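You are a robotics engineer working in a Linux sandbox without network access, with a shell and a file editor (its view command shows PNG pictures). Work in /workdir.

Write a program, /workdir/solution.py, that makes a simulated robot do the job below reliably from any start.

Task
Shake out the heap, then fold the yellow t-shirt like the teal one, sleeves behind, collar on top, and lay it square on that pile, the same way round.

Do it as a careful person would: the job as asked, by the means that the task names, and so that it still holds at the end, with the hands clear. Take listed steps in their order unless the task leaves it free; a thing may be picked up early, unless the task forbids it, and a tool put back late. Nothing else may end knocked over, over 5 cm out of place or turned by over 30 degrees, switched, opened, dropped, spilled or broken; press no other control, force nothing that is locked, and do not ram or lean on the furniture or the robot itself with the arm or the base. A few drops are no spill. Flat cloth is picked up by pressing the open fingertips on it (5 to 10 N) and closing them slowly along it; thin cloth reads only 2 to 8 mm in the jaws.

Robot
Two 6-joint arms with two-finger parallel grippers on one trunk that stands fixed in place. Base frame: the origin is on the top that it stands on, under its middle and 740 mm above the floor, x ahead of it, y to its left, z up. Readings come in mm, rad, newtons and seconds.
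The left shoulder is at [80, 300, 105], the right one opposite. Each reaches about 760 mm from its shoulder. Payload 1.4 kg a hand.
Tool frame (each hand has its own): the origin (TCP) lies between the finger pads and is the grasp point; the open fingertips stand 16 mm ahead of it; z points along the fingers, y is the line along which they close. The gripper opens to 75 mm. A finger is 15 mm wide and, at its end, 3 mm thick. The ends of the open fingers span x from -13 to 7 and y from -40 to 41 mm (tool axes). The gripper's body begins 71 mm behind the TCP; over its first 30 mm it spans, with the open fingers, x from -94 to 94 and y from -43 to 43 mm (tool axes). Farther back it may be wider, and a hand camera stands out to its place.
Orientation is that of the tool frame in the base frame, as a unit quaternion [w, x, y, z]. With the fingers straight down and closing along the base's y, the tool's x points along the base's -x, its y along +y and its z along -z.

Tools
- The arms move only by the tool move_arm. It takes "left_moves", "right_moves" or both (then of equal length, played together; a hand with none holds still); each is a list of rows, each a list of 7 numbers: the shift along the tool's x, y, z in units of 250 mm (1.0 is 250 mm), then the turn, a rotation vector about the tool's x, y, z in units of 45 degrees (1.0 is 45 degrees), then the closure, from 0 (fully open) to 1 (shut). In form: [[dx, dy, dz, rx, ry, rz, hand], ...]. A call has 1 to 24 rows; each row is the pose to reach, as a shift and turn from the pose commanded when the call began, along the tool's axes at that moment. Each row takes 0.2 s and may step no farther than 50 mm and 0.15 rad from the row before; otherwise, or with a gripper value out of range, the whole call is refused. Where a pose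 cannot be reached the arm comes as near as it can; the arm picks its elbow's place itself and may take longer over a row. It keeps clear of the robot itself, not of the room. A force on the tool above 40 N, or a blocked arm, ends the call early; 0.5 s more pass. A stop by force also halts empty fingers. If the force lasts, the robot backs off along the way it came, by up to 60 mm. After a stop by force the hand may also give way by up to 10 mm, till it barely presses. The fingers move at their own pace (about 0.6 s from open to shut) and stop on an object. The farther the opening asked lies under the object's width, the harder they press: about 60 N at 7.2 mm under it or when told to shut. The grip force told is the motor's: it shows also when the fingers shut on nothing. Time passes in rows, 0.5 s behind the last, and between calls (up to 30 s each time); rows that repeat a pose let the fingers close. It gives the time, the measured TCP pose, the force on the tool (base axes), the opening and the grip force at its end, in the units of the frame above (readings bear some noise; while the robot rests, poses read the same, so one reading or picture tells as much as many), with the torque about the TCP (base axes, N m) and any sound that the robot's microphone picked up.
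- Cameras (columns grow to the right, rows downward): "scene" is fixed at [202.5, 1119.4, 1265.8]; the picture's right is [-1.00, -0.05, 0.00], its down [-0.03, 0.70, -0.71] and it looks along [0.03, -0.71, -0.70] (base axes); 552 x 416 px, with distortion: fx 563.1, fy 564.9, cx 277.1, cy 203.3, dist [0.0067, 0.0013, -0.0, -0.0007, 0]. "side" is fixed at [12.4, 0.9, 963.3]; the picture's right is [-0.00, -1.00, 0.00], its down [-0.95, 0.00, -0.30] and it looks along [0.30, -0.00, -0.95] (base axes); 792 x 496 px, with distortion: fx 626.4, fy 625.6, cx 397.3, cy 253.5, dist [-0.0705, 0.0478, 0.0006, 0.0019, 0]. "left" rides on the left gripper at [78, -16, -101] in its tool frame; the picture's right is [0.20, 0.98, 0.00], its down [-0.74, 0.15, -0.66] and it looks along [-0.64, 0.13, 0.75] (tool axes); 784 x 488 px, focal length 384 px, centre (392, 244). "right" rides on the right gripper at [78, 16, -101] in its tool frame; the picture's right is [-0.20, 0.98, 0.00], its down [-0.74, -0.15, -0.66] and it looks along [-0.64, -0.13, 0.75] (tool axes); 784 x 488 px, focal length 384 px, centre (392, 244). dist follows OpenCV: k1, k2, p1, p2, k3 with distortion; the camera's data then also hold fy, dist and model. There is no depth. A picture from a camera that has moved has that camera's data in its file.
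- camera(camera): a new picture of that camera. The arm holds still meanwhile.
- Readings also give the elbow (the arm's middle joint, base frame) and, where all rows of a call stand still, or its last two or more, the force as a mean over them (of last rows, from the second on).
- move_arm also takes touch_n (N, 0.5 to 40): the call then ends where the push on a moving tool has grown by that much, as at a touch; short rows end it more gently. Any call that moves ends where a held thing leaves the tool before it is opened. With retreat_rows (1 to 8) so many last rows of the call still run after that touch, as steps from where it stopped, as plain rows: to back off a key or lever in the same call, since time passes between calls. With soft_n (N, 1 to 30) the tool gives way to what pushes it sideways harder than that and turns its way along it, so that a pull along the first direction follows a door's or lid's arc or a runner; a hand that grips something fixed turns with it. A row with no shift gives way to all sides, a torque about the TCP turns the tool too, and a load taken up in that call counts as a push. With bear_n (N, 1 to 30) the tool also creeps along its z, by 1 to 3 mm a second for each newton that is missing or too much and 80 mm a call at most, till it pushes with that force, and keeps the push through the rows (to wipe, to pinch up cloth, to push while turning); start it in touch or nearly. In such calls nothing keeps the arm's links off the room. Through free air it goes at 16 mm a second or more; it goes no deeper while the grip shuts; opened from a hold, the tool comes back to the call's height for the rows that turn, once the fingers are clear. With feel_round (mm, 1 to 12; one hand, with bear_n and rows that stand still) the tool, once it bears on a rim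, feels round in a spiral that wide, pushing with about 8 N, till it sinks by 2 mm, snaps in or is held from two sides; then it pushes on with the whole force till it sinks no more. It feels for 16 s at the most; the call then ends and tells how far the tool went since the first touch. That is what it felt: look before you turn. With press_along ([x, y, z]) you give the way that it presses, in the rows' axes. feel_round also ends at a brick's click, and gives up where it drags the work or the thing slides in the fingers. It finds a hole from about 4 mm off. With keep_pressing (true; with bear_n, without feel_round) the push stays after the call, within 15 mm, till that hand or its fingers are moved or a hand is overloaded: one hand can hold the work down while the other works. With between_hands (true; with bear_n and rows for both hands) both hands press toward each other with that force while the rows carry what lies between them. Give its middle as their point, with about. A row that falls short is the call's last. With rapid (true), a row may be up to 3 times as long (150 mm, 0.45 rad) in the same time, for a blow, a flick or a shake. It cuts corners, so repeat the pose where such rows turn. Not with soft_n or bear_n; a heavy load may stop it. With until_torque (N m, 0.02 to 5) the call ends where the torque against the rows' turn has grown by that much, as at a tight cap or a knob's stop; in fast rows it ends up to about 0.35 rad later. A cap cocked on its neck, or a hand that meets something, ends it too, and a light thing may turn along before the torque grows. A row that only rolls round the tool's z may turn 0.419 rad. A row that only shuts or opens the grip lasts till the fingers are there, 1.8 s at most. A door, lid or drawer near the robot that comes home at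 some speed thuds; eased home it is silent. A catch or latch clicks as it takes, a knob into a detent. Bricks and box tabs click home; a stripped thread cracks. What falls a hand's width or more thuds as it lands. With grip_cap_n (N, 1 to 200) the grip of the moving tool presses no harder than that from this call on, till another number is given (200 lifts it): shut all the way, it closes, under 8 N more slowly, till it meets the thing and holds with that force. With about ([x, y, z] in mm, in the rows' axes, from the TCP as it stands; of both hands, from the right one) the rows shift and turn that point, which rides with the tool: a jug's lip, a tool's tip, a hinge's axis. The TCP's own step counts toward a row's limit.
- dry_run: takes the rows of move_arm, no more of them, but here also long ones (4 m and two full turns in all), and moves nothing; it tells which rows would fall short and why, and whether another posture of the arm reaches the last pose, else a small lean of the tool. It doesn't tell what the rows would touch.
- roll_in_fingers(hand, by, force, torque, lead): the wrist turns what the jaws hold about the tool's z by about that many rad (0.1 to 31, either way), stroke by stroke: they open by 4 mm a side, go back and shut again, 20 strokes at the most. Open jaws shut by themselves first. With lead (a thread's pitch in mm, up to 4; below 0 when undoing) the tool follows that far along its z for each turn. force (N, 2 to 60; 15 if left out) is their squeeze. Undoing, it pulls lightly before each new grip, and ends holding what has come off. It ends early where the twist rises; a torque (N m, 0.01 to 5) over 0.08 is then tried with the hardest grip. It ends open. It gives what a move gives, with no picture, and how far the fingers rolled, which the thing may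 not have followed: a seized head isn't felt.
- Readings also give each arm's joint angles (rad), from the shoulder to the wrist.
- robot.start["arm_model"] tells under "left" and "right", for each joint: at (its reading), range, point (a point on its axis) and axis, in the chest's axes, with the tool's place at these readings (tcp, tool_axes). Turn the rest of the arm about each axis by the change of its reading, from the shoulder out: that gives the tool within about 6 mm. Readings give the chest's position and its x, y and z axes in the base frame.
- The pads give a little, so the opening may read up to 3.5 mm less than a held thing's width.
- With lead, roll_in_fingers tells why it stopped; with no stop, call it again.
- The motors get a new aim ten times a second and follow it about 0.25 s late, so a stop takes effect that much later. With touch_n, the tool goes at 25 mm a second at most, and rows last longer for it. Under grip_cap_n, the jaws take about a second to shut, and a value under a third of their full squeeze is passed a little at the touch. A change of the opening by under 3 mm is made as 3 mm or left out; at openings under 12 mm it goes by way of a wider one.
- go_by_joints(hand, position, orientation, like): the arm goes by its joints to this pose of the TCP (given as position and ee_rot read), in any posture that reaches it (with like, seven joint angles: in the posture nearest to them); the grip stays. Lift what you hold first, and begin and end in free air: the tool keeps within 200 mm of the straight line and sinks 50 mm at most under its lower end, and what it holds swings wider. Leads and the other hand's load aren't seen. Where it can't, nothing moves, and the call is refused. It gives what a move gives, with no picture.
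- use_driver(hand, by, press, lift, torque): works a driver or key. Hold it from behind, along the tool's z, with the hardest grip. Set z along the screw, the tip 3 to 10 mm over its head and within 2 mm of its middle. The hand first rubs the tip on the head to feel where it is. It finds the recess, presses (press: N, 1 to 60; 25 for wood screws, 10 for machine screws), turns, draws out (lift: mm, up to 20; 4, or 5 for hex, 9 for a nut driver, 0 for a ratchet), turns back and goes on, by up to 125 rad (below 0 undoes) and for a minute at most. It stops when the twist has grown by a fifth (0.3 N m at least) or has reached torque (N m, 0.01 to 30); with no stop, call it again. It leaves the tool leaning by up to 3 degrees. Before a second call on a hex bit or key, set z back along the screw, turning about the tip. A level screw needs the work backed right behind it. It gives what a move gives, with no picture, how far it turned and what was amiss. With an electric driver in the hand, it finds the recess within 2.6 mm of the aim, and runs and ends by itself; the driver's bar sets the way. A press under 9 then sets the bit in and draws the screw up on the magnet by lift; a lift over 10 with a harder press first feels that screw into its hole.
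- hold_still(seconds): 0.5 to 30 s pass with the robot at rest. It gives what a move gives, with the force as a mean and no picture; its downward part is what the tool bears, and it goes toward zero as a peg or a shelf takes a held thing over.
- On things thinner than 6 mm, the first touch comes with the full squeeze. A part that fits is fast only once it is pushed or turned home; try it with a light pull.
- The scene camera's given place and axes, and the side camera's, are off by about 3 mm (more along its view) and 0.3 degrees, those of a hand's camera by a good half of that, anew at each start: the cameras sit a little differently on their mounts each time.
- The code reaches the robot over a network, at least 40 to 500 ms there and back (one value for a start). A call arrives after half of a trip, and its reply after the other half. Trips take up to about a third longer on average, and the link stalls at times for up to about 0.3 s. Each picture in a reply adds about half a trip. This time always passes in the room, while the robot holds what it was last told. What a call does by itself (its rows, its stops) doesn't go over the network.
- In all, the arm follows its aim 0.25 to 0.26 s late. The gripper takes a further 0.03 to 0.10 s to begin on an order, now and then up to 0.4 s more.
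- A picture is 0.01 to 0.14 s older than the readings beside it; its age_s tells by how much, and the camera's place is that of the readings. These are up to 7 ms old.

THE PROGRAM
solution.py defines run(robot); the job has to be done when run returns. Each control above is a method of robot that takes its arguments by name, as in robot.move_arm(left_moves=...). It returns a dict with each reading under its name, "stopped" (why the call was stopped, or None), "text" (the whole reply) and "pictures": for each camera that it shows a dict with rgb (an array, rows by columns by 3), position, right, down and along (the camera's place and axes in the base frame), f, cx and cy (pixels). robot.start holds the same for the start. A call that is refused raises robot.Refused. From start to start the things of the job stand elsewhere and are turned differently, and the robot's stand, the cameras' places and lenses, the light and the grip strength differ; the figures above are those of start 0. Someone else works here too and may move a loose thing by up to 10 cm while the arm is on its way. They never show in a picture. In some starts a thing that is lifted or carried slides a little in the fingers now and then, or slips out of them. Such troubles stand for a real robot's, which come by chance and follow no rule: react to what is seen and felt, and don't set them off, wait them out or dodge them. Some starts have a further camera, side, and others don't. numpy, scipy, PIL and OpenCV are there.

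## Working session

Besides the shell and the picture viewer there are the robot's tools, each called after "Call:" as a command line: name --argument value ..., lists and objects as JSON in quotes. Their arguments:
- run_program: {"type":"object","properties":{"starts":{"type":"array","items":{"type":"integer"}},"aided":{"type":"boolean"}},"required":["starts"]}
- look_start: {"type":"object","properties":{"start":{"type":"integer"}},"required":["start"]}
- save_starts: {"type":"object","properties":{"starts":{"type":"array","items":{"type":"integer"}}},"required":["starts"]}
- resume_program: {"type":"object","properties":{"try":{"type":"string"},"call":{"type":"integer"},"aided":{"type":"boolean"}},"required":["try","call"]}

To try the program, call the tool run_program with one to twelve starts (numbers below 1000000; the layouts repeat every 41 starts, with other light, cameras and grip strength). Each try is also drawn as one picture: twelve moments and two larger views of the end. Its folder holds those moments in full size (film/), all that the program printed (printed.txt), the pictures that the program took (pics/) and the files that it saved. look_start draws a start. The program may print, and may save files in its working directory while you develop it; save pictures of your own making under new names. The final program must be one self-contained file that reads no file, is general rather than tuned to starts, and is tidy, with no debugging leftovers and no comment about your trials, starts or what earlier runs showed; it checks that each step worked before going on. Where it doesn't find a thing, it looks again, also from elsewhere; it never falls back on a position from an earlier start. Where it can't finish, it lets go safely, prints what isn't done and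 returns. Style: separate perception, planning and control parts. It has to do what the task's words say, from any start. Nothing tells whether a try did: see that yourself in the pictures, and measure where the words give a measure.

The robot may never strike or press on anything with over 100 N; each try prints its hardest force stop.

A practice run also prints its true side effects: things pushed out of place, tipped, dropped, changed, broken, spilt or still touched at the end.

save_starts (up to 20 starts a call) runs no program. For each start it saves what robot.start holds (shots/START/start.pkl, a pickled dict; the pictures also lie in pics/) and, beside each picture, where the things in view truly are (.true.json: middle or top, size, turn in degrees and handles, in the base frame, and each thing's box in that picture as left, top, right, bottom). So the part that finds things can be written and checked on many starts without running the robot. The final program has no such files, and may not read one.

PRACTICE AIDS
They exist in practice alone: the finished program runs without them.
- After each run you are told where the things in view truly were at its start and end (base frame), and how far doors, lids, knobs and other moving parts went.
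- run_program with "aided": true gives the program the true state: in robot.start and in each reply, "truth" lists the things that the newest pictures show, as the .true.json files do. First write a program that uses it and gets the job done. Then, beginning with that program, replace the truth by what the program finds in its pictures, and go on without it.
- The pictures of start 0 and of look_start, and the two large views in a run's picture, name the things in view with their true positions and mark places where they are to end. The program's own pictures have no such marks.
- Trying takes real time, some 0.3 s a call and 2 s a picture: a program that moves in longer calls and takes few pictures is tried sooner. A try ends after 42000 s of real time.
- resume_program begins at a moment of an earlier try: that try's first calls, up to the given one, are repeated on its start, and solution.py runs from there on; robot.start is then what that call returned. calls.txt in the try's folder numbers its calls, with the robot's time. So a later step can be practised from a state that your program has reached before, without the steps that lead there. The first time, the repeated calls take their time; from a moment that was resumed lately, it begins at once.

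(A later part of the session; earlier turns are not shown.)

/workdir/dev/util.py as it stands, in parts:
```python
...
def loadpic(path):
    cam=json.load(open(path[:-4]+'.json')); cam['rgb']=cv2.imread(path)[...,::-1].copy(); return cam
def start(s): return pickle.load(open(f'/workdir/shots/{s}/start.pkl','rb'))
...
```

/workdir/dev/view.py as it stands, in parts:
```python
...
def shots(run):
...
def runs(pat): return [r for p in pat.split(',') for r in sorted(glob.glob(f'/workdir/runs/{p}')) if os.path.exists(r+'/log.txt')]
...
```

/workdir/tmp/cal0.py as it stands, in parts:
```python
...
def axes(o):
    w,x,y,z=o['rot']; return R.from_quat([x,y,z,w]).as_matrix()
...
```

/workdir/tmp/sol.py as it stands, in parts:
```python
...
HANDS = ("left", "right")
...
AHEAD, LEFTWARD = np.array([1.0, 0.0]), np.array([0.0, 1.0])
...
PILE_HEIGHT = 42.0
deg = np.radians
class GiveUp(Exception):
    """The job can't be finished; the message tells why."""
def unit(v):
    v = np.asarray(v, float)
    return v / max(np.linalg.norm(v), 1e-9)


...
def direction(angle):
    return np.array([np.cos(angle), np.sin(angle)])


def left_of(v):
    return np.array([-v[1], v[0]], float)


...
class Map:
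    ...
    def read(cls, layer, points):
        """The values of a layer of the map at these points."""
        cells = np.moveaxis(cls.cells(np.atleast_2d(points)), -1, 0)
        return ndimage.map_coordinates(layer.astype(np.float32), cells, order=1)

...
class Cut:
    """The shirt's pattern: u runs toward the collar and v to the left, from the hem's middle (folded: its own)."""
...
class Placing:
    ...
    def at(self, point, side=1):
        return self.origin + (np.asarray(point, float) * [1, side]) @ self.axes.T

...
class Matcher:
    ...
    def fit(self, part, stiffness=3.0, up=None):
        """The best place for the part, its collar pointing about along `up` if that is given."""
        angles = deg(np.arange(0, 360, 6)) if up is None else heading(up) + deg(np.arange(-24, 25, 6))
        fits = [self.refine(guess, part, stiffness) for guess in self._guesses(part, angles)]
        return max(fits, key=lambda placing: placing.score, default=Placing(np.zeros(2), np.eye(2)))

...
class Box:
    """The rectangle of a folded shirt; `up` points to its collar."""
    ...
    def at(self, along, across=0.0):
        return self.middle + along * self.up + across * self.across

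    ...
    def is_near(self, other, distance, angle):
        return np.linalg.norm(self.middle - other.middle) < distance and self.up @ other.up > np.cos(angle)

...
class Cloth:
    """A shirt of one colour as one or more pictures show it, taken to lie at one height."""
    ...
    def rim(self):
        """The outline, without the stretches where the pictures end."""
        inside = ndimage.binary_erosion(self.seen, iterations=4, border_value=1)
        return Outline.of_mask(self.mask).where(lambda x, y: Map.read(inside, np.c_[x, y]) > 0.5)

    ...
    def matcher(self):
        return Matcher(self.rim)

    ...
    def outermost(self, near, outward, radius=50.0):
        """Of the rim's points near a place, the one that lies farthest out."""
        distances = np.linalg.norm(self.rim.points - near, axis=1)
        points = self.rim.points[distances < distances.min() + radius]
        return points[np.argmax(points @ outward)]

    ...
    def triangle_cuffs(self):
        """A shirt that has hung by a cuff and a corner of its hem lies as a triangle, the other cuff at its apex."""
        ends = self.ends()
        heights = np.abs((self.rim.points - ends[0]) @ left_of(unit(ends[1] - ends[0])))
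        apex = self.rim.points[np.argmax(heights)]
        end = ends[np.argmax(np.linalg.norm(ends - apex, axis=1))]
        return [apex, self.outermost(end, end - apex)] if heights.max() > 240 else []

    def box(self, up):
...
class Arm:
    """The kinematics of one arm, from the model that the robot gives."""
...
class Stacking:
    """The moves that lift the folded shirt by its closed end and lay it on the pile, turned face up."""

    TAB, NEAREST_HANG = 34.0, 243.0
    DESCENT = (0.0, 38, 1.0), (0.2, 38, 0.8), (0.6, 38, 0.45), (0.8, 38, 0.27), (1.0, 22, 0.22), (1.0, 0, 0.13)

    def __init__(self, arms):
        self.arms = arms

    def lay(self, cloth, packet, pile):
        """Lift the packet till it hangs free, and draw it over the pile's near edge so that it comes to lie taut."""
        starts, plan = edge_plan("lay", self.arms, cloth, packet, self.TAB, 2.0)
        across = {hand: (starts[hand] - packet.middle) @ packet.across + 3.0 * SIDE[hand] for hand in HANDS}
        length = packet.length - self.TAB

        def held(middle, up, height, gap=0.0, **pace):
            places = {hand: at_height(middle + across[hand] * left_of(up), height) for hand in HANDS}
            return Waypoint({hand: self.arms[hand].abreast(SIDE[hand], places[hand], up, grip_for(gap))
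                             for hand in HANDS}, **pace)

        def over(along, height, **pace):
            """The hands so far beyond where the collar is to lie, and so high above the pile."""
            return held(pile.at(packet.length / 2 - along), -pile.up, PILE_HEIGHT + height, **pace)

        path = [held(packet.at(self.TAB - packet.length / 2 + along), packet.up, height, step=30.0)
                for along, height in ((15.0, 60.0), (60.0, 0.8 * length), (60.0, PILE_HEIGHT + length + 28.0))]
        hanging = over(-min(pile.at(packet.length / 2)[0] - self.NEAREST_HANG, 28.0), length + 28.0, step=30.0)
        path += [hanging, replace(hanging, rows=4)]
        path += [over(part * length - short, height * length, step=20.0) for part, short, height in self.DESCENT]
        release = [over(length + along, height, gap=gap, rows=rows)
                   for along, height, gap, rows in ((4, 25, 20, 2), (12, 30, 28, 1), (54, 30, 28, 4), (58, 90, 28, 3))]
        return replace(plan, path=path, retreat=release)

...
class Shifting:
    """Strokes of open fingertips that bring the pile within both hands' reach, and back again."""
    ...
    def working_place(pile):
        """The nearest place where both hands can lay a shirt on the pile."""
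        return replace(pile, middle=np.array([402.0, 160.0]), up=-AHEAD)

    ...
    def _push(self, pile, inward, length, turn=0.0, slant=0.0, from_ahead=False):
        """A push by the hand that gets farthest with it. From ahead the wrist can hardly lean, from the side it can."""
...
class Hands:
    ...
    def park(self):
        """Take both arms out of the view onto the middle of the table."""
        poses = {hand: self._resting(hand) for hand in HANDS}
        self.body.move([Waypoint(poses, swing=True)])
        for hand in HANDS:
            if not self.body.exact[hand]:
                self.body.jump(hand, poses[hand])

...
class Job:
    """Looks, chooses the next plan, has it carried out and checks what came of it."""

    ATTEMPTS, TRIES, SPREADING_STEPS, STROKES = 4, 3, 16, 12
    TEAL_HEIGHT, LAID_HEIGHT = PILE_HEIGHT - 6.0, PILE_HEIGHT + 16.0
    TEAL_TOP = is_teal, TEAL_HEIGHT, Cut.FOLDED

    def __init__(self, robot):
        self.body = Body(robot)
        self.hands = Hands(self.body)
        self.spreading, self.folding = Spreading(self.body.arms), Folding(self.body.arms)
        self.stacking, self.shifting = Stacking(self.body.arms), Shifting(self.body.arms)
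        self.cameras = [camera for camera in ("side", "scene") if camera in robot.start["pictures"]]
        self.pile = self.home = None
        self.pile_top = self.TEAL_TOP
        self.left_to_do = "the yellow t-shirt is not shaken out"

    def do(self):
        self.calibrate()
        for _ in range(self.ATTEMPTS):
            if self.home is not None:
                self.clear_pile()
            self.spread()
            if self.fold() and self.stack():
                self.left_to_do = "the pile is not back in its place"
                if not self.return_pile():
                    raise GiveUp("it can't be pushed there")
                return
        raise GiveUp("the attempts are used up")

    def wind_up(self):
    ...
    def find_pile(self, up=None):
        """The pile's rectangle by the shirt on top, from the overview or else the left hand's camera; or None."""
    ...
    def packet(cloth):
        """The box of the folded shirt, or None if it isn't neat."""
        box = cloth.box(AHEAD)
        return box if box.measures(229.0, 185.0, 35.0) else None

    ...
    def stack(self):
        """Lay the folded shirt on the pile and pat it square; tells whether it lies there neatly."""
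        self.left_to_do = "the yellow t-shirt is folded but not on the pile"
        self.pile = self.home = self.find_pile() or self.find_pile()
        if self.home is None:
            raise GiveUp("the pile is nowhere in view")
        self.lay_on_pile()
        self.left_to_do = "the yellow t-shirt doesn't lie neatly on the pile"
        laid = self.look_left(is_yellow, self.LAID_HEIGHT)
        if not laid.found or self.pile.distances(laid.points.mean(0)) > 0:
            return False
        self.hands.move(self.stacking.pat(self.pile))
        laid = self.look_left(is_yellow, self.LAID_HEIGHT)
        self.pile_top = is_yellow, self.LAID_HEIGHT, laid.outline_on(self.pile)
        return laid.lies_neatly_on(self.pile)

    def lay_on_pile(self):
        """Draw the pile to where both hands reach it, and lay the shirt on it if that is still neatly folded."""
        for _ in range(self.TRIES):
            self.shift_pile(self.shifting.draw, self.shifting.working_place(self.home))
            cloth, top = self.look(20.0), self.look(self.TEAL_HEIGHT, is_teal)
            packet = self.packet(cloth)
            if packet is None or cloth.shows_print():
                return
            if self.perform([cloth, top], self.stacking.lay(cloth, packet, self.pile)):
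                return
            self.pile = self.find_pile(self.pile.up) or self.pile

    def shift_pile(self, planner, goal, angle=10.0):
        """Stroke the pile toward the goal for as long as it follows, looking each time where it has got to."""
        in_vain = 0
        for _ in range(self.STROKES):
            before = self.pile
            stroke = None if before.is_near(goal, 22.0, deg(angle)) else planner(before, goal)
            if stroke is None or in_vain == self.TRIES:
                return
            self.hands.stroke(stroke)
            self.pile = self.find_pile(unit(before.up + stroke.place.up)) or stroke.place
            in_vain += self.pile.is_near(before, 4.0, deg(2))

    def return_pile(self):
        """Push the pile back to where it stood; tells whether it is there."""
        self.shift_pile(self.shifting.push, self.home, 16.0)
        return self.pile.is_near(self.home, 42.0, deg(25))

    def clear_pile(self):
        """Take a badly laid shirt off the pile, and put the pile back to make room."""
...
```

View /workdir/tmp/a.png

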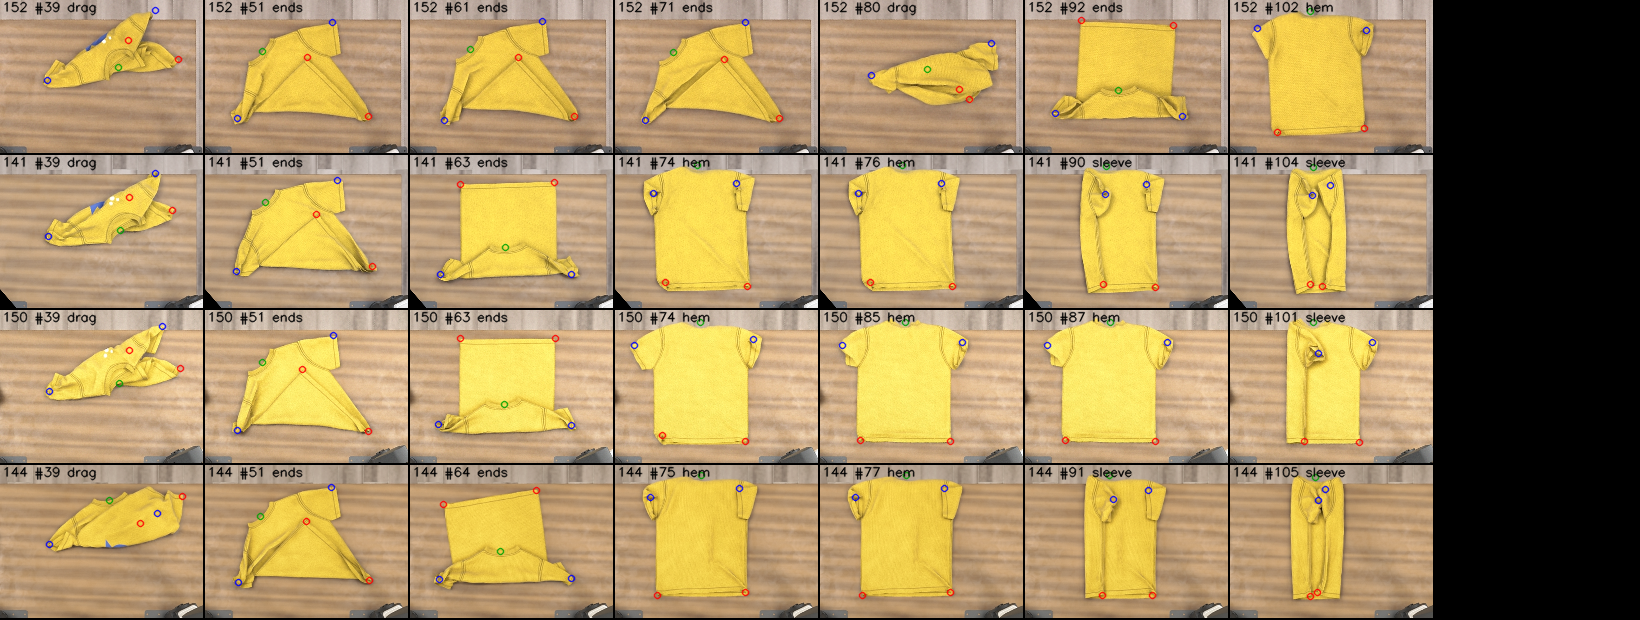

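```bash
cd /workdir && python3 - <<'E'
def sub(f,a,b):
    s=open(f).read(); assert s.count(a)==1,(f,a,s.count(a)); open(f,'w').write(s.replace(a,b))
P='src/30_plans.py'; V='src/15_shirt.py'; J='src/50_job.py'
sub(V,'''        """A shirt that has hung by a cuff and a corner of its hem lies as a triangle, the other cuff at its apex."""
        ends = self.ends()
        heights = np.abs((self.rim.points - ends[0]) @ left_of(unit(ends[1] - ends[0])))
        apex = self.rim.points[np.argmax(heights)]
        end = ends[np.argmax(np.linalg.norm(ends - apex, axis=1))]
        return [apex, self.outermost(end, end - apex)] if heights.max() > 240 else []
''','''        """A shirt drawn in by a cuff and a corner of its hem lies as a triangle, the other cuff at its far apex."""
        points = self.rim.points
        apex = points[np.argmax(points @ AHEAD)]
        cuff = points[np.argmax(np.linalg.norm(points - apex, axis=1))]
        return [apex, cuff] if np.ptp(points @ AHEAD) > 240 else []
''')
sub(P,'''    DESCENT = (0.0, 38, 1.0), (0.2, 38, 0.8),''','''    DESCENT = (0.2, 38, 0.8),''')
sub(P,'''        path = [held(packet.at(self.TAB - packet.length / 2 + along), packet.up, height, step=30.0)
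                for along, height in ((15.0, 60.0), (60.0, 0.8 * length), (60.0, PILE_HEIGHT + length + 28.0))]
        hanging = over(-min(pile.at(packet.length / 2)[0] - self.NEAREST_HANG, 28.0), length + 28.0, step=30.0)
        path += [hanging, replace(hanging, rows=4)]
''','''        clear, before = length + 58.0, np.clip(self.NEAREST_HANG - pile.at(packet.length / 2)[0], -34.0, 0.0)
        path = [held(packet.at(self.TAB - packet.length / 2 + along), packet.up, height, step=30.0)
                for along, height in ((15.0, 60.0), (60.0, 0.8 * length), (60.0, PILE_HEIGHT + clear))]
        path += [over(before + 8.0, clear, step=30.0), over(before, length + 30.0, rows=4), over(before, length, rows=2)]
''')
sub(P,"np.array([402.0, 160.0])","np.array([408.0, 160.0])")
sub(J,"4, 3, 16, 12","4, 3, 28, 12")
sub(J,'''            if self.home is not None:
                self.clear_pile()
''','''            if self.pile is not None:
                self.clear_pile()
''')
sub(J,'''                    raise GiveUp("it can't be pushed there")
                return
''','''                    raise GiveUp("it can't be pushed there")
                self.hands.park()
                return
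''')
sub(J,'''        if self.home is not None:
            self.return_pile()
''','''        if self.pile is not None:
            self.return_pile()
''')
sub(J,'''        self.pile = self.home = self.find_pile() or self.find_pile()
        if self.home is None:
            raise GiveUp("the pile is nowhere in view")
''','''        self.pile = self.find_pile() or self.find_pile()
        if self.pile is None:
            raise GiveUp("the pile is nowhere in view")
        self.home = self.home or self.pile
''')
sub(J,"        self.home = None\n\n\ndef run","        self.pile = None\n\n\ndef run")
sub(J,'''            self.shift_pile(self.shifting.draw, self.shifting.working_place(self.home))''','''            self.shift_pile(self.shifting.draw, self.shifting.working_place(self.home), 28.0)''')
sub(J,"def shift_pile(self, planner, goal, angle=10.0):","def shift_pile(self, planner, goal, distance=22.0, angle=deg(10)):")
sub(J,"before.is_near(goal, 22.0, deg(angle))","before.is_near(goal, distance, angle)")
sub(J,"self.shift_pile(self.shifting.push, self.home, 16.0)","self.shift_pile(self.shifting.push, self.home, angle=deg(16))")
E
cat src/*.py > tmp/sol.py; python3 - <<'E'
import sys,pickle; sys.path[:0]=['/workdir/tmp','/workdir/dev']
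from sol import *
import view
st=pickle.load(open('/workdir/shots/0/start.pkl','rb')); chest=np.array(st['chest position'])
arms={h:Arm(st['arm_model'][h],chest) for h in HANDS}
S=Shifting(arms)
for y in (260,285):
  for a in (-4,0,6):
    o=[]
    for x in (370,380,390,400,410,420):
        p=Box(np.array([x,y],float),-direction(deg(a)),229,189); s=S._push(p,p.up,100,from_ahead=True)
        o.append(None if s is None else (round(np.degrees(np.arcsin(s.touch.axes[:2,2]@p.up))),len(s.way)))
    print(y,a,o)
for r in view.runs('064*'):
    for o in view.shots(r):
        if o['kind']=='LOOK' and o['plan']=='ends' and o['own'] and o['n']<80:
            p=view.loadpic(o['f']); p={q:(np.array(v) if isinstance(v,list) else v) for q,v in p.items()}
            c=Cloth([p],is_yellow,4.); hem=c.matcher.fit(Cut.HEM)
            if hem.score<0.85:
                e=c.triangle_cuffs(); print(r[-3:],o['n'],[(int(np.argmin(np.linalg.norm(np.array(o['own'])[:,:2]-q,axis=1))),int(np.min(np.linalg.norm(np.array(o['own'])[:,:2]-q,axis=1)))) for q in e],end='; ')
E
```

```text
260 -4 [(0, 7), (-4, 7), (-7, 7), (-7, 7), (-10, 7), (-13, 7)]
260 0 [(0, 7), (-4, 7), (-7, 7), (-7, 7), (-10, 7), (-13, 7)]
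260 6 [(0, 7), (-4, 7), (-4, 7), (-7, 7), (-10, 7), (-13, 7)]
285 -4 [(0, 7), (-4, 7), (-4, 7), (-7, 7), (-10, 7), (-13, 7)]
285 0 [(0, 7), (-4, 7), (-4, 7), (-7, 7), (-10, 7), (-13, 7)]
285 6 [(0, 7), (-4, 7), (-4, 7), (-7, 7), (-10, 7), (-13, 7)]
141 51 [(3, 1), (2, 11)]; 143 50 [(3, 7), (2, 12)]; 144 51 [(3, 6), (2, 19)]; 145 51 [(3, 3), (2, 14)]; 146 50 [(3, 1), (2, 15)]; 147 52 [(3, 8), (2, 12)]; 148 50 [(3, 9), (2, 4)]; 148 62 [(3, 5), (2, 2)]; 149 50 [(3, 6), (2, 1)]; 150 51 [(3, 5), (2, 14)]; 151 50 [(3, 6), (2, 10)]; 152 51 [(3, 4), (2, 17)]; 152 61 [(3, 3), (2, 10)]; 152 71 [(3, 2), (2, 13)]; 
```

```bash
cd /workdir && ls && wc -l src/*.py && cat dev/mk.sh && cat dev/v4.py && cat dev/g1.py
```

```text
__pycache__
dev
old
pics
runs
shots
solution.py
src
start0
tmp
   53 src/00_head.py
   94 src/10_vision.py
  309 src/15_shirt.py
   77 src/17_calibration.py
  229 src/20_arms.py
  415 src/30_plans.py
  290 src/40_control.py
  255 src/50_job.py
 1722 total
#!/bin/bash
cd /workdir; cat src/*.py dev/hook.py "$@" > solution.py; python3 -m py_compile solution.py; date
def _final(job):
    if job.home is not None:
        a=job.body.arms['left']; q=np.minimum(job.pile.middle,(400,520)); job.hands.survey('left',[a.stance(at_height(q,165.0),a.bearing(q),OPEN)]); log('TRUE',_teal(job)); job.hands.park()
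_do=Job.do
def _d(job):
    _do(job); _final(job)
Job.do=_d
_gl=Hands._glide
def _glide(self, stroke):
    hand=stroke.hand; out=[]; mv=self.body.move
    def m(w):
        ok=mv(w); out.append(f"{self.body.height(hand)-self.lifts[hand]-stroke.touch.position[2]:.0f}/{self.body.reading[hand+'_ft_force'][2]:.0f}"); return ok
    self.body.move=m; _gl(self,stroke); del self.body.move
    log('GLIDE',hand[0],round(float(self.lifts[hand])),'lean',round(np.degrees(np.arccos(min(1,-stroke.touch.axes[2,2])))),f'{len(out)-1} of {len(stroke.way)}',*out)
Hands._glide=_glide
```

```bash
cd /workdir && cat src/50_job.py
```

```text
# ----------------------------------------------------------------------------------------------
# The job
# ----------------------------------------------------------------------------------------------

class Job:
    """Looks, chooses the next plan, has it carried out and checks what came of it."""

    ATTEMPTS, TRIES, SPREADING_STEPS, STROKES = 4, 3, 28, 12
    TEAL_HEIGHT, LAID_HEIGHT = PILE_HEIGHT - 6.0, PILE_HEIGHT + 16.0
    TEAL_TOP = is_teal, TEAL_HEIGHT, Cut.FOLDED

    def __init__(self, robot):
        self.body = Body(robot)
        self.hands = Hands(self.body)
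        self.spreading, self.folding = Spreading(self.body.arms), Folding(self.body.arms)
        self.stacking, self.shifting = Stacking(self.body.arms), Shifting(self.body.arms)
        self.cameras = [camera for camera in ("side", "scene") if camera in robot.start["pictures"]]
        self.pile = self.home = None
        self.pile_top = self.TEAL_TOP
        self.left_to_do = "the yellow t-shirt is not shaken out"

    def do(self):
        self.calibrate()
        for _ in range(self.ATTEMPTS):
            if self.pile is not None:
                self.clear_pile()
            self.spread()
            if self.fold() and self.stack():
                self.left_to_do = "the pile is not back in its place"
                if not self.return_pile():
                    raise GiveUp("it can't be pushed there")
                self.hands.park()
                return
        raise GiveUp("the attempts are used up")

    def wind_up(self):
        """Let go of everything and leave the pile where it belongs."""
        self.hands.rise(HANDS)
        if self.pile is not None:
            self.return_pile()
        self.hands.park()

    # Looking

    def calibrate(self):
        """Find out where the hands truly are when the joints read as they do; else the readings have to do."""
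        for hand in HANDS * 2:
            if self.body.arms[hand] is self.body.models[hand]:
                self.hands.park()
                overview, views = self.body.picture(self.cameras[0]), self.hands.survey(hand, table_views(SIDE[hand]))
                self.body.arms[hand] = Calibration(self.body.models[hand], overview, views).true_arm()

    def look(self, height=4.0, colour=is_yellow):
        """A shirt on the middle of the table."""
        self.hands.park()
        for camera in self.cameras * 2:
            cloth = Cloth([self.body.picture(camera)], colour, height)
            if cloth.found:
                return cloth
        raise GiveUp("a t-shirt is nowhere in view")

    def look_left(self, colour, height):
        """The left arm hides some of the pile's side wherever it is, so two pictures are put together."""
        self.hands.uncover_pile()
        first = self.body.picture(self.cameras[0])
        self.hands.park()
        return Cloth([first, self.body.picture(self.cameras[0])], colour, height)

    def find_pile(self, up=None):
        """The pile's rectangle by the shirt on top, from the overview or else the left hand's camera; or None."""
        colour, height, outline = self.pile_top
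        pile = self.look_left(colour, height).folded_box(up, outline)
        if pile is None:
            views = self.hands.survey("left", pile_views(self.body.arms["left"]))
            pile = Cloth([picture for _, picture in views], colour, height).folded_box(up, outline)
        return pile

    # Carrying out a plan

    def still_there(self, shirts):
        picture = self.body.picture(self.cameras[0])
        return not any(shirt.has_moved(picture) for shirt in shirts)

    def perform(self, shirts, *plans):
        """Carry out plans that hold the cloth together, unless a shirt has been moved; tells whether all went well."""
        grasps = {}
        for plan in plans:
            grasps.update(plan.grasps)
            if not (self.hands.hover(plan) and self.still_there(shirts)
                    and self.hands.pinch(plan) and self.hands.follow(plan.path)):
                self.hands.put_back(grasps)
                return False
        if plan.away:
            self.hands.let_go(plan.away)
        return self.hands.move(plan.retreat)

    def persist(self, planner, height):
        """Look, plan and act till it has gone well; False if it doesn't, or if the cloth isn't fit for the step."""
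        for _ in range(self.TRIES):
            cloth = self.look(height)
            plans = planner(cloth)
            if not plans or None in plans:
                return False
            if self.perform([cloth], *plans):
                return True
        return False

    # Shaking out

    def spread(self):
        """Shake the shirt out till it lies ready for folding."""
        self.left_to_do, history = "the yellow t-shirt is not shaken out", []
        for _ in range(self.SPREADING_STEPS):
            cloth = self.look()
            placing = cloth.matcher.fit(Cut.BODY)
            if self.lies_ready(cloth, placing):
                return
            plan = next((plan for plan in self.spreading_plans(cloth, placing, history) if plan is not None), None)
            if plan is None:
                raise GiveUp("the shirt lies out of reach")
            self.perform([cloth], plan)
            history.append(plan.name)
        raise GiveUp("the shirt doesn't come to lie flat")

    @staticmethod
    def lies_ready(cloth, placing):
        offset = placing.origin - Spreading.HEM_PLACE
        return (placing.score > 0.8 and not cloth.shows_print() and abs(heading(placing.up)) < deg(10)
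                and -20 < offset[0] < 25 and abs(offset[1]) < 28)

    def spreading_plans(self, cloth, body, history):
        """The plans that may bring the shirt on, the most promising first."""
        hem, top = cloth.matcher.fit(Cut.HEM), cloth.matcher.fit(Cut.TOP)
        known = body if body.score > 0.8 else top if top.score > 0.72 else None
        sleeves = []
        if known is not None:
            for side in (-1, 1) if cloth.shows_print() else (1, -1):
                outward = unit(known.at(Cut.CUFF_TOP, side) - known.at((380.0, 0.0)))
                sleeves.append(cloth.outermost(known.at((320.0, 235.0), side), outward))
            if sleeves[0][1] < sleeves[1][1] - 100:
                yield self.spreading.drag(cloth, sleeves[0])
        if hem.score > 0.85 and cloth.shows_hem(hem) and history[-3:].count("hem") < 3:
            yield self.spreading.by_hem(cloth, hem)
        if history[-3:].count("ends") < 3:
            ends = sleeves or history[-1:] == ["ends"] and cloth.triangle_cuffs() or cloth.ends()
            if np.linalg.norm(ends[0] - ends[1]) > 370:
                yield self.spreading.by_ends(cloth, ends)
        corners = cloth.corners()
        for corner in np.roll(corners, -(history[-1:] == ["drag"]), axis=0):
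            yield self.spreading.drag(cloth, corner)

    # Folding

    def fold(self):
        """Fold both sides in and the hem up, and draw the packet aside; tells whether it has come out neat."""
        self.left_to_do = "the yellow t-shirt is not folded"
        steps = (self.left_side, 4.0), (self.right_side, 4.0), (self.hem_up, 8.0), (self.aside, 12.0)
        return all(self.persist(*step) for step in steps) and self.packet(self.look(20.0)) is not None

    def left_side(self, cloth):
        placing = cloth.matcher.fit(Cut.BODY)
        return self.lies_ready(cloth, placing) and self.folding.side(cloth, placing, 1)

    def right_side(self, cloth):
        placing = cloth.matcher.fit(Cut.RIGHT_SIDE, up=AHEAD)
        return placing.score > 0.7 and self.folding.side(cloth, placing, -1)

    def hem_up(self, cloth):
        strip = cloth.box(AHEAD)
        return strip.measures(410.0, 185.0, 40.0) and [self.folding.half(cloth, strip, 204.0)]

    def aside(self, cloth):
        packet = cloth.box(AHEAD)
        return packet.measures(205.0, 185.0, 40.0) and [self.folding.fetch(packet)]

    @staticmethod
    def packet(cloth):
        """The box of the folded shirt, or None if it isn't neat."""
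        box = cloth.box(AHEAD)
        return box if box.measures(229.0, 185.0, 35.0) else None

    # Stacking

    def stack(self):
        """Lay the folded shirt on the pile and pat it square; tells whether it lies there neatly."""
        self.left_to_do = "the yellow t-shirt is folded but not on the pile"
        self.pile = self.find_pile() or self.find_pile()
        if self.pile is None:
            raise GiveUp("the pile is nowhere in view")
        self.home = self.home or self.pile
        self.lay_on_pile()
        self.left_to_do = "the yellow t-shirt doesn't lie neatly on the pile"
        laid = self.look_left(is_yellow, self.LAID_HEIGHT)
        if not laid.found or self.pile.distances(laid.points.mean(0)) > 0:
            return False
        self.hands.move(self.stacking.pat(self.pile))
        laid = self.look_left(is_yellow, self.LAID_HEIGHT)
        self.pile_top = is_yellow, self.LAID_HEIGHT, laid.outline_on(self.pile)
        return laid.lies_neatly_on(self.pile)

    def lay_on_pile(self):
        """Draw the pile to where both hands reach it, and lay the shirt on it if that is still neatly folded."""
        for _ in range(self.TRIES):
            self.shift_pile(self.shifting.draw, self.shifting.working_place(self.home), 28.0)
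            cloth, top = self.look(20.0), self.look(self.TEAL_HEIGHT, is_teal)
            packet = self.packet(cloth)
            if packet is None or cloth.shows_print():
                return
            if self.perform([cloth, top], self.stacking.lay(cloth, packet, self.pile)):
                return
            self.pile = self.find_pile(self.pile.up) or self.pile

    def shift_pile(self, planner, goal, distance=22.0, angle=deg(10)):
        """Stroke the pile toward the goal for as long as it follows, looking each time where it has got to."""
        in_vain = 0
        for _ in range(self.STROKES):
            before = self.pile
            stroke = None if before.is_near(goal, distance, angle) else planner(before, goal)
            if stroke is None or in_vain == self.TRIES:
                return
            self.hands.stroke(stroke)
            self.pile = self.find_pile(unit(before.up + stroke.place.up)) or stroke.place
            in_vain += self.pile.is_near(before, 4.0, deg(2))

    def return_pile(self):
        """Push the pile back to where it stood; tells whether it is there."""
        self.shift_pile(self.shifting.push, self.home, angle=deg(16))
        return self.pile.is_near(self.home, 42.0, deg(25))

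    def clear_pile(self):
        """Take a badly laid shirt off the pile, and put the pile back to make room."""
        for _ in range(3):
            cloth = self.look_left(is_yellow, PILE_HEIGHT)
            if not cloth.found or self.pile.distances(cloth.points).min() > 0:
                break
            plan = self.spreading.take_off(cloth, self.pile)
            if plan is not None:
                self.perform([cloth], plan)
        self.pile_top = self.TEAL_TOP
        self.pile = self.find_pile(self.pile.up) or self.pile
        self.shift_pile(self.shifting.draw, self.home)
        self.pile = None


def run(robot):
    job = Job(robot)
    try:
        job.do()
        print("The yellow t-shirt lies folded on the pile.")
    except (GiveUp, robot.Refused) as reason:
        print(f"Not done: {job.left_to_do} ({reason}).")
        with suppress(GiveUp, robot.Refused):
            job.wind_up()
```

```bash
cd /workdir && cat src/00_head.py src/10_vision.py src/15_shirt.py
```

```text
"""Shake out a crumpled t-shirt, fold it like the ones on the pile and lay it on that pile.

Units are mm, rad and N in the robot's base frame, unless a name says otherwise.
"""
from contextlib import suppress
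from copy import copy
from dataclasses import dataclass, field, replace
from functools import cache, cached_property
from itertools import groupby, product, takewhile

import cv2
import numpy as np
from scipy import ndimage
from scipy.spatial import cKDTree
from scipy.spatial.transform import Rotation

cv2.setNumThreads(1)

HANDS = ("left", "right")
SIDE = {"left": 1, "right": -1}
AHEAD, LEFTWARD = np.array([1.0, 0.0]), np.array([0.0, 1.0])
TABLE_END = 530.0
PILE_HEIGHT = 42.0
deg = np.radians


class GiveUp(Exception):
    """The job can't be finished; the message tells why."""


def unit(v):
    v = np.asarray(v, float)
    return v / max(np.linalg.norm(v), 1e-9)


def heading(v):
    return float(np.arctan2(v[1], v[0]))


def direction(angle):
    return np.array([np.cos(angle), np.sin(angle)])


def left_of(v):
    return np.array([-v[1], v[0]], float)


def wrap(angle):
    return (angle + np.pi) % (2 * np.pi) - np.pi


def at_height(xy, z):
    return np.array([xy[0], xy[1], z], float)


# ----------------------------------------------------------------------------------------------
# Perception: cameras and colours
# ----------------------------------------------------------------------------------------------

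def project(picture, points):
    """Pixels of points in the base frame; those behind the camera land far outside."""
    offset = np.asarray(points, float) - picture["position"]
    depth = offset @ picture["along"]
    x, y = (offset @ picture[axis] / np.maximum(depth, 1.0) for axis in ("right", "down"))
    hidden = (depth <= 1.0) | (x * x + y * y > 2.0)
    if picture.get("dist") is not None:
        k1, k2, p1, p2, k3 = picture["dist"]
        r2 = x * x + y * y
        gain = 1 + r2 * (k1 + r2 * (k2 + r2 * k3))
        x, y = (x * gain + 2 * p1 * x * y + p2 * (r2 + 2 * x * x),
                y * gain + 2 * p2 * x * y + p1 * (r2 + 2 * y * y))
    pixels = np.stack([picture["f"] * x + picture["cx"], picture.get("fy", picture["f"]) * y + picture["cy"]], -1)
    pixels[hidden] = -1e4
    return pixels


class Map:
    """A grid over the table as seen from above: rows run along -x and columns along -y."""

    FAR, NEAR, LEFT, RIGHT, CELL = 600.0, 0.0, 760.0, -520.0, 1.5
    SHAPE = (int((FAR - NEAR) / CELL), int((LEFT - RIGHT) / CELL))

    @classmethod
    def points(cls, cells):
        """Base x, y of (row, column) pairs."""
        return np.array([cls.FAR, cls.LEFT]) - cls.CELL * np.asarray(cells, float)

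    @classmethod
    def cells(cls, points):
        return (np.array([cls.FAR, cls.LEFT]) - np.asarray(points, float)[..., :2]) / cls.CELL

    @classmethod
    def read(cls, layer, points):
        """The values of a layer of the map at these points."""
        cells = np.moveaxis(cls.cells(np.atleast_2d(points)), -1, 0)
        return ndimage.map_coordinates(layer.astype(np.float32), cells, order=1)

    @classmethod
    @cache
    def grid(cls, height=0.0, step=1):
        """The points of every step-th cell, at this height."""
        points = cls.points(np.moveaxis(np.indices(cls.SHAPE), 0, -1)[::step, ::step])
        return np.dstack([points, np.full(points.shape[:2], height)])

    @classmethod
    def draw(cls, picture, height, step=1):
        """The picture laid on the level plane at this height, and which cells it covers."""
        pixels = project(picture, cls.grid(height, step)).astype(np.float32)
        rgb = cv2.remap(picture["rgb"], pixels[..., 0], pixels[..., 1], cv2.INTER_CUBIC)
        rows, columns = picture["rgb"].shape[:2]
        return rgb, np.all((pixels >= 1) & (pixels <= [columns - 2, rows - 2]), axis=-1)


def chroma(rgb):
    """Log ratios red/green and green/blue, which hardly change with light and shade."""
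    log = np.log(cv2.GaussianBlur(rgb.astype(np.float32), (0, 0), 0.8) + 4.0)
    return log[..., 0] - log[..., 1], log[..., 1] - log[..., 2]


def is_yellow(rgb):
    """The yellow shirt, with its blue print."""
    red, yellow = chroma(rgb)
    plain, blue = (yellow - 0.6 * red > 0.46) & (red > -0.15), is_blue(rgb)
    return plain | ndimage.binary_closing(plain | blue, iterations=4) & ndimage.binary_dilation(blue, iterations=6)


def is_teal(rgb):
    red, yellow = chroma(rgb)
    return (red < -0.25) & (np.abs(yellow) < 0.35)


def is_blue(rgb):
    return chroma(rgb)[1] < -0.3


def dark_lines(rgb):
    """How strongly each cell lies on a thin dark line, such as a seam."""
    log = np.log(rgb[..., :2].astype(np.float32).sum(-1) + 4.0)
    rr, rc, cc = (ndimage.gaussian_filter(log, 1.0, order=order) for order in ((2, 0), (1, 1), (0, 2)))
    return (rr + cc) / 2 + np.hypot((rr - cc) / 2, rc)


def largest_part(mask):
    labels, count = ndimage.label(mask)
    if count == 0:
        return mask
    return labels == 1 + np.argmax(np.bincount(labels.ravel())[1:])


# ----------------------------------------------------------------------------------------------
# Perception: outlines and the shirt's pattern
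# ----------------------------------------------------------------------------------------------

@dataclass
class Outline:
    """Evenly spaced points of a rim, with their outward normals."""

    points: np.ndarray
    normals: np.ndarray

    @classmethod
    def of_polygon(cls, polygon, spacing=4.0):
        polygon = np.asarray(polygon, float)
        if cv2.contourArea(polygon.astype(np.float32), True) < 0:
            polygon = polygon[::-1]
        closed = np.vstack([polygon, polygon[:1]])
        way = np.r_[0, np.cumsum(np.linalg.norm(np.diff(closed, axis=0), axis=1))]
        points = np.stack([np.interp(np.arange(0, way[-1], spacing), way, closed[:, k]) for k in range(2)], -1)
        along = np.roll(points, -2, 0) - np.roll(points, 2, 0)
        return cls(points, along[:, ::-1] * [1, -1] / np.maximum(np.linalg.norm(along, axis=1, keepdims=True), 1e-6))

    @classmethod
    def of_half(cls, half):
        """The outline that is made of this half and its mirror image."""
        return cls.of_polygon(np.vstack([half, np.array(half)[::-1] * [1, -1]]))

    @classmethod
    def of_mask(cls, mask):
        contours = cv2.findContours(mask.astype(np.uint8), cv2.RETR_EXTERNAL, cv2.CHAIN_APPROX_NONE)[0]
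        cells = max(contours, key=len)[:, 0, ::-1].astype(float)
        return cls.of_polygon(Map.points(ndimage.gaussian_filter1d(cells, 1.5, axis=0, mode="wrap")))

    def where(self, test):
        """The part whose two coordinates pass the test."""
        chosen = test(*self.points.T)
        return Outline(self.points[chosen], self.normals[chosen])


class Cut:
    """The shirt's pattern: u runs toward the collar and v to the left, from the hem's middle (folded: its own)."""

    HALF_WIDTH, LENGTH, HEM_SEAM = 160.0, 436.0, 15.0
    FOLDED_LENGTH, FOLDED_WIDTH = 229.0, 189.0
    HEM_CORNER, ARMPIT, SHOULDER = (0.0, HALF_WIDTH), (257.0, HALF_WIDTH), (401.0, 134.0)
    CUFF_LOW, CUFF_TOP = (247.0, 199.0), (331.0, 248.0)
    NECK = [(429.0, 60.0), (LENGTH, 52.0), (426.0, 37.0)]
    WHOLE = Outline.of_half([HEM_CORNER, ARMPIT, CUFF_LOW, CUFF_TOP, (368.0, 198.0), SHOULDER, *NECK])
    HEM = WHOLE.where(lambda u, v: u < 130)
    TOP = WHOLE.where(lambda u, v: u > 240)
    BODY = WHOLE.where(lambda u, v: (u < 235) | (np.abs(v) < 140))
    RIGHT_SIDE = BODY.where(lambda u, v: v < 60)
    FOLDED = Outline.of_half([(-109, 40), (-106, 72), (-96, 84), (86, 89), (100, 63), (110, 50), (101, 24)])


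@dataclass
class Placing:
    """Where the pattern lies: a point (u, v) of it is at origin + axes @ (u, v)."""

    origin: np.ndarray
    axes: np.ndarray
    score: float = 0.0

    def at(self, point, side=1):
        return self.origin + (np.asarray(point, float) * [1, side]) @ self.axes.T

    @property
    def up(self):
        return unit(self.axes[:, 0])

    @property
    def across(self):
        return left_of(self.up)


class Matcher:
    """Fits parts of the pattern to a rim."""

    NORMAL_WEIGHT = 14.0

    def __init__(self, rim):
        self.rim = rim
        self.tree = cKDTree(np.c_[rim.points, self.NORMAL_WEIGHT * rim.normals])

    def fit(self, part, stiffness=3.0, up=None):
        """The best place for the part, its collar pointing about along `up` if that is given."""
        angles = deg(np.arange(0, 360, 6)) if up is None else heading(up) + deg(np.arange(-24, 25, 6))
        fits = [self.refine(guess, part, stiffness) for guess in self._guesses(part, angles)]
        return max(fits, key=lambda placing: placing.score, default=Placing(np.zeros(2), np.eye(2)))

    def _guesses(self, part, angles, cell=12.0, count=8):
        """Pairs of rim points that face the same way vote for where the pattern lies."""
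        points, normals = part.points[::2], part.normals[::2]
        middle, found = points.mean(0), []
        for angle in angles:
            turn = np.array([direction(angle), left_of(direction(angle))]).T
            ours, theirs = np.nonzero(normals @ turn.T @ self.rim.normals.T > 0.94)
            if len(ours) == 0:
                continue
            cells = np.round((self.rim.points[theirs] - (points[ours] - middle) @ turn.T) / cell).astype(int)
            low = cells.min(0)
            votes = np.zeros(np.ptp(cells, axis=0) + 1)
            np.add.at(votes, tuple((cells - low).T), 1)
            votes = ndimage.gaussian_filter(votes, 0.7, mode="constant")
            best = np.unravel_index(np.argmax(votes), votes.shape)
            found.append(Placing((best + low) * cell - turn @ middle, turn, votes[best]))
        return sorted(found, key=lambda placing: -placing.score)[:count]

    def misses(self, placing, part):
        """For each point of the part: how far off the rim is, and which point of it is nearest."""
        return self.tree.query(np.c_[placing.at(part.points), self.NORMAL_WEIGHT * part.normals @ placing.axes.T])

    def refine(self, placing, part, stiffness=3.0):
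        """Slide, turn and slightly shear the pattern till the part lies on the rim."""
        middle = part.points.mean(0)
        spread = (part.points - middle) / 100.0
        values = np.r_[placing.at(middle), 100.0 * placing.axes.ravel()]
        rigid = np.vstack([0.3 * np.eye(6), stiffness * np.array([[0, 0, 1, 0, 0, -1], [0, 0, 0, 1, 1, 0]]) / 2 ** 0.5])
        for reach in (20, 20, 14, 14, 10, 10, 7, 7):
            misses, nearest = self.misses(placing, part)
            normals, targets = self.rim.normals[nearest], self.rim.points[nearest]
            weights = 1 / (1 + (misses / reach) ** 4)
            terms = np.c_[normals, normals[:, :1] * spread, normals[:, 1:] * spread] * weights[:, None]
            cos, sin = unit([values[2] + values[5], values[4] - values[3]])
            scale = stiffness * np.array([0, 0, cos, -sin, sin, cos]) / 2 ** 0.5
            values = np.linalg.lstsq(
                np.vstack([terms, rigid, scale]),
                np.r_[np.sum(normals * targets, 1) * weights, 0.3 * values, 0, 0, 100.0 * stiffness * 2 ** 0.5],
                rcond=None)[0]
            axes = values[2:].reshape(2, 2) / 100.0
            placing = Placing(values[:2] - axes @ middle, axes)
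        return replace(placing, score=float(np.mean(self.misses(placing, part)[0] < 9.0)))


@dataclass
class Box:
    """The rectangle of a folded shirt; `up` points to its collar."""

    middle: np.ndarray
    up: np.ndarray
    length: float
    width: float
    overhang: float = 0.0

    @property
    def across(self):
        return left_of(self.up)

    def at(self, along, across=0.0):
        return self.middle + along * self.up + across * self.across

    def distances(self, points):
        """How far the points lie outside the rectangle; negative within it."""
        local = np.abs((points - self.middle) @ np.array([self.up, self.across]).T)
        return (local - [self.length / 2, self.width / 2]).max(-1)

    def measures(self, length, width, tolerance):
        """Whether it has about this size, with nothing sticking far out."""
        return max(abs(self.length - length), abs(self.width - width), self.overhang) < tolerance

    def is_near(self, other, distance, angle):
        return np.linalg.norm(self.middle - other.middle) < distance and self.up @ other.up > np.cos(angle)

    def offsets(self, other):
        """How far the middles of this box's four edges lie from the other's, across those edges."""
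        shift = self.middle - other.middle
        return np.array([shift @ axis + sign * (ours - theirs) / 2 for sign in (1, -1) for axis, ours, theirs in
                         ((other.up, self.length, other.length), (other.across, self.width, other.width))])


# ----------------------------------------------------------------------------------------------
# Perception: the cloth on the table
# ----------------------------------------------------------------------------------------------

class Cloth:
    """A shirt of one colour as one or more pictures show it, taken to lie at one height."""

    LEAST_AREA = 4000.0

    def __init__(self, pictures, colour, height):
        self.colour, self.height = colour, height
        views = [Map.draw(picture, height) for picture in pictures]
        self.rgb = views[-1][0]
        self.seen = np.any([seen for _, seen in views], axis=0)
        self.coloured = np.any([colour(rgb) & seen for rgb, seen in views], axis=0)
        self.mask = ndimage.binary_fill_holes(largest_part(ndimage.binary_opening(self.coloured, iterations=2)))
        self.points = Map.points(np.argwhere(self.mask))
        self.area = len(self.points) * Map.CELL ** 2

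    @property
    def found(self):
        return self.area > self.LEAST_AREA

    @cached_property
    def rim(self):
        """The outline, without the stretches where the pictures end."""
        inside = ndimage.binary_erosion(self.seen, iterations=4, border_value=1)
        return Outline.of_mask(self.mask).where(lambda x, y: Map.read(inside, np.c_[x, y]) > 0.5)

    @cached_property
    def matcher(self):
        return Matcher(self.rim)

    def has_moved(self, picture):
        """Whether a later picture shows this cloth where it was not; hidden parts don't count."""
        rgb, seen = Map.draw(picture, self.height)
        away = ndimage.distance_transform_edt(~self.mask) * Map.CELL
        fresh = self.colour(rgb) & seen & ~self.coloured & (away > 10) & (away < 110) & (Map.grid()[..., 0] < TABLE_END)
        return ndimage.binary_opening(fresh, iterations=2).sum() * Map.CELL ** 2 > 600

    def covers(self, points):
        return Map.read(self.mask, points) > 0.5

    def shows_print(self):
        return (is_blue(self.rgb) & self.mask).sum() * Map.CELL ** 2 > 700

    def shows_hem(self, placing):
        """Whether the hem's seam runs along the pattern's hem; a folded edge has none."""
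        v, u = np.meshgrid(np.linspace(-125, 125, 50), np.arange(Cut.HEM_SEAM - 8, Cut.HEM_SEAM + 20, 1.0))
        lines = dark_lines(self.rgb)
        near, plain = (Map.read(lines, placing.at(np.dstack([u + shift, v]))).reshape(len(u), 10, 5).mean(2).max(0)
                       for shift in (0, 50))
        return np.mean(near > 1.8 * np.median(plain)) > 0.75

    def inward(self, point, radius=35.0):
        """The way into the cloth from a point of its rim."""
        distances = np.linalg.norm(self.points - point, axis=1)
        return unit(self.points[distances < distances.min() + radius].mean(0) - point)

    def edge(self, near, inward):
        """Where a line through a place near the rim enters the cloth."""
        probe = near + np.arange(-40.0, 60.0)[:, None] * inward
        return probe[np.argmax(self.covers(probe))]

    def outermost(self, near, outward, radius=50.0):
        """Of the rim's points near a place, the one that lies farthest out."""
        distances = np.linalg.norm(self.rim.points - near, axis=1)
        points = self.rim.points[distances < distances.min() + radius]
        return points[np.argmax(points @ outward)]

    def corners(self):
        """The rim's corners, the sharpest first."""
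        fill = Map.read(ndimage.gaussian_filter(self.mask.astype(np.float32), 22.0 / Map.CELL), self.rim.points)
        corners = []
        for point in self.rim.points[np.argsort(fill)][:len(fill) // 2]:
            if all(np.linalg.norm(point - other) > 70 for other in corners):
                corners.append(point)
        return corners

    def ends(self):
        """The two points that lie farthest apart."""
        gaps = np.linalg.norm(self.rim.points[:, None] - self.rim.points, axis=-1)
        return self.rim.points[list(np.unravel_index(np.argmax(gaps), gaps.shape))]

    def triangle_cuffs(self):
        """A shirt drawn in by a cuff and a corner of its hem lies as a triangle, the other cuff at its far apex."""
        points = self.rim.points
        apex = points[np.argmax(points @ AHEAD)]
        cuff = points[np.argmax(np.linalg.norm(points - apex, axis=1))]
        return [apex, cuff] if np.ptp(points @ AHEAD) > 240 else []

    def box(self, up):
        """The rectangle round the cloth whose length runs about along `up`."""
        for reach in (0.5, 0.3):
            angles = wrap(4 * (np.arctan2(*self.rim.normals.T[::-1]) - heading(up))) / 4
            up = direction(heading(up) + np.median(angles[np.abs(angles) < reach]))
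        edges, overhangs = [], []
        for outward, share in ((up, 95), (-up, 70), (left_of(up), 70), (-left_of(up), 70)):
            reaches = self.rim.points @ outward
            facing = (self.rim.normals @ outward > 0.7) & (reaches > np.median(self.points @ outward))
            edges.append(np.percentile(reaches[facing], share) if facing.any() else reaches.max())
            overhangs.append(reaches.max() - edges[-1])
        middle = (up * (edges[0] - edges[1]) + left_of(up) * (edges[2] - edges[3])) / 2
        return Box(middle, up, edges[0] + edges[1], edges[2] + edges[3], max(overhangs))

    def folded_box(self, up=None, outline=Cut.FOLDED):
        """The rectangle of a folded shirt with this outline, or None if too little of one shows."""
        def in_view(placing):
            return Map.read(self.seen, placing.at(outline.points)) > 0.5

        def closeness(placing):
            return np.mean(np.exp(-(self.matcher.misses(placing, outline)[0][in_view(placing)] / 5.0) ** 2))

        if not self.found:
            return None
        ups = [direction(angle) for angle in deg(np.arange(0, 360, 45))] if up is None else [up]
        fits = [self.matcher.fit(outline, 12.0, up) for up in ups]
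        fits = [fit for fit in fits if in_view(fit).mean() > 0.4 and fit.score > 0.4 * in_view(fit).mean()]
        best = max(fits, key=closeness, default=None)
        return best and Box(best.origin, best.up, Cut.FOLDED_LENGTH, Cut.FOLDED_WIDTH)

    def outline_on(self, pile):
        """The rim in the pile's own axes."""
        axes = np.array([pile.up, pile.across]).T
        return Outline((self.rim.points - pile.middle) @ axes, self.rim.normals @ axes)

    def strays_from(self, pile):
        """How far the rim gets from the outline of a folded shirt that lies there, outward or inward."""
        outline = Cut.FOLDED.points.astype(np.float32)
        inside = [cv2.pointPolygonTest(outline, (float(u), float(v)), True) for u, v in self.outline_on(pile).points]
        return max(pile.distances(self.rim.points).max(), *inside)

    def lies_neatly_on(self, pile):
        """Whether the shirt lies face up on that rectangle, of its size and with nothing sticking out."""
        box = self.box(pile.up)
        return (self.shows_print() and box.measures(pile.length, pile.width, 22.0) and box.overhang < 15.0
                and self.strays_from(pile) < 24.0)
```

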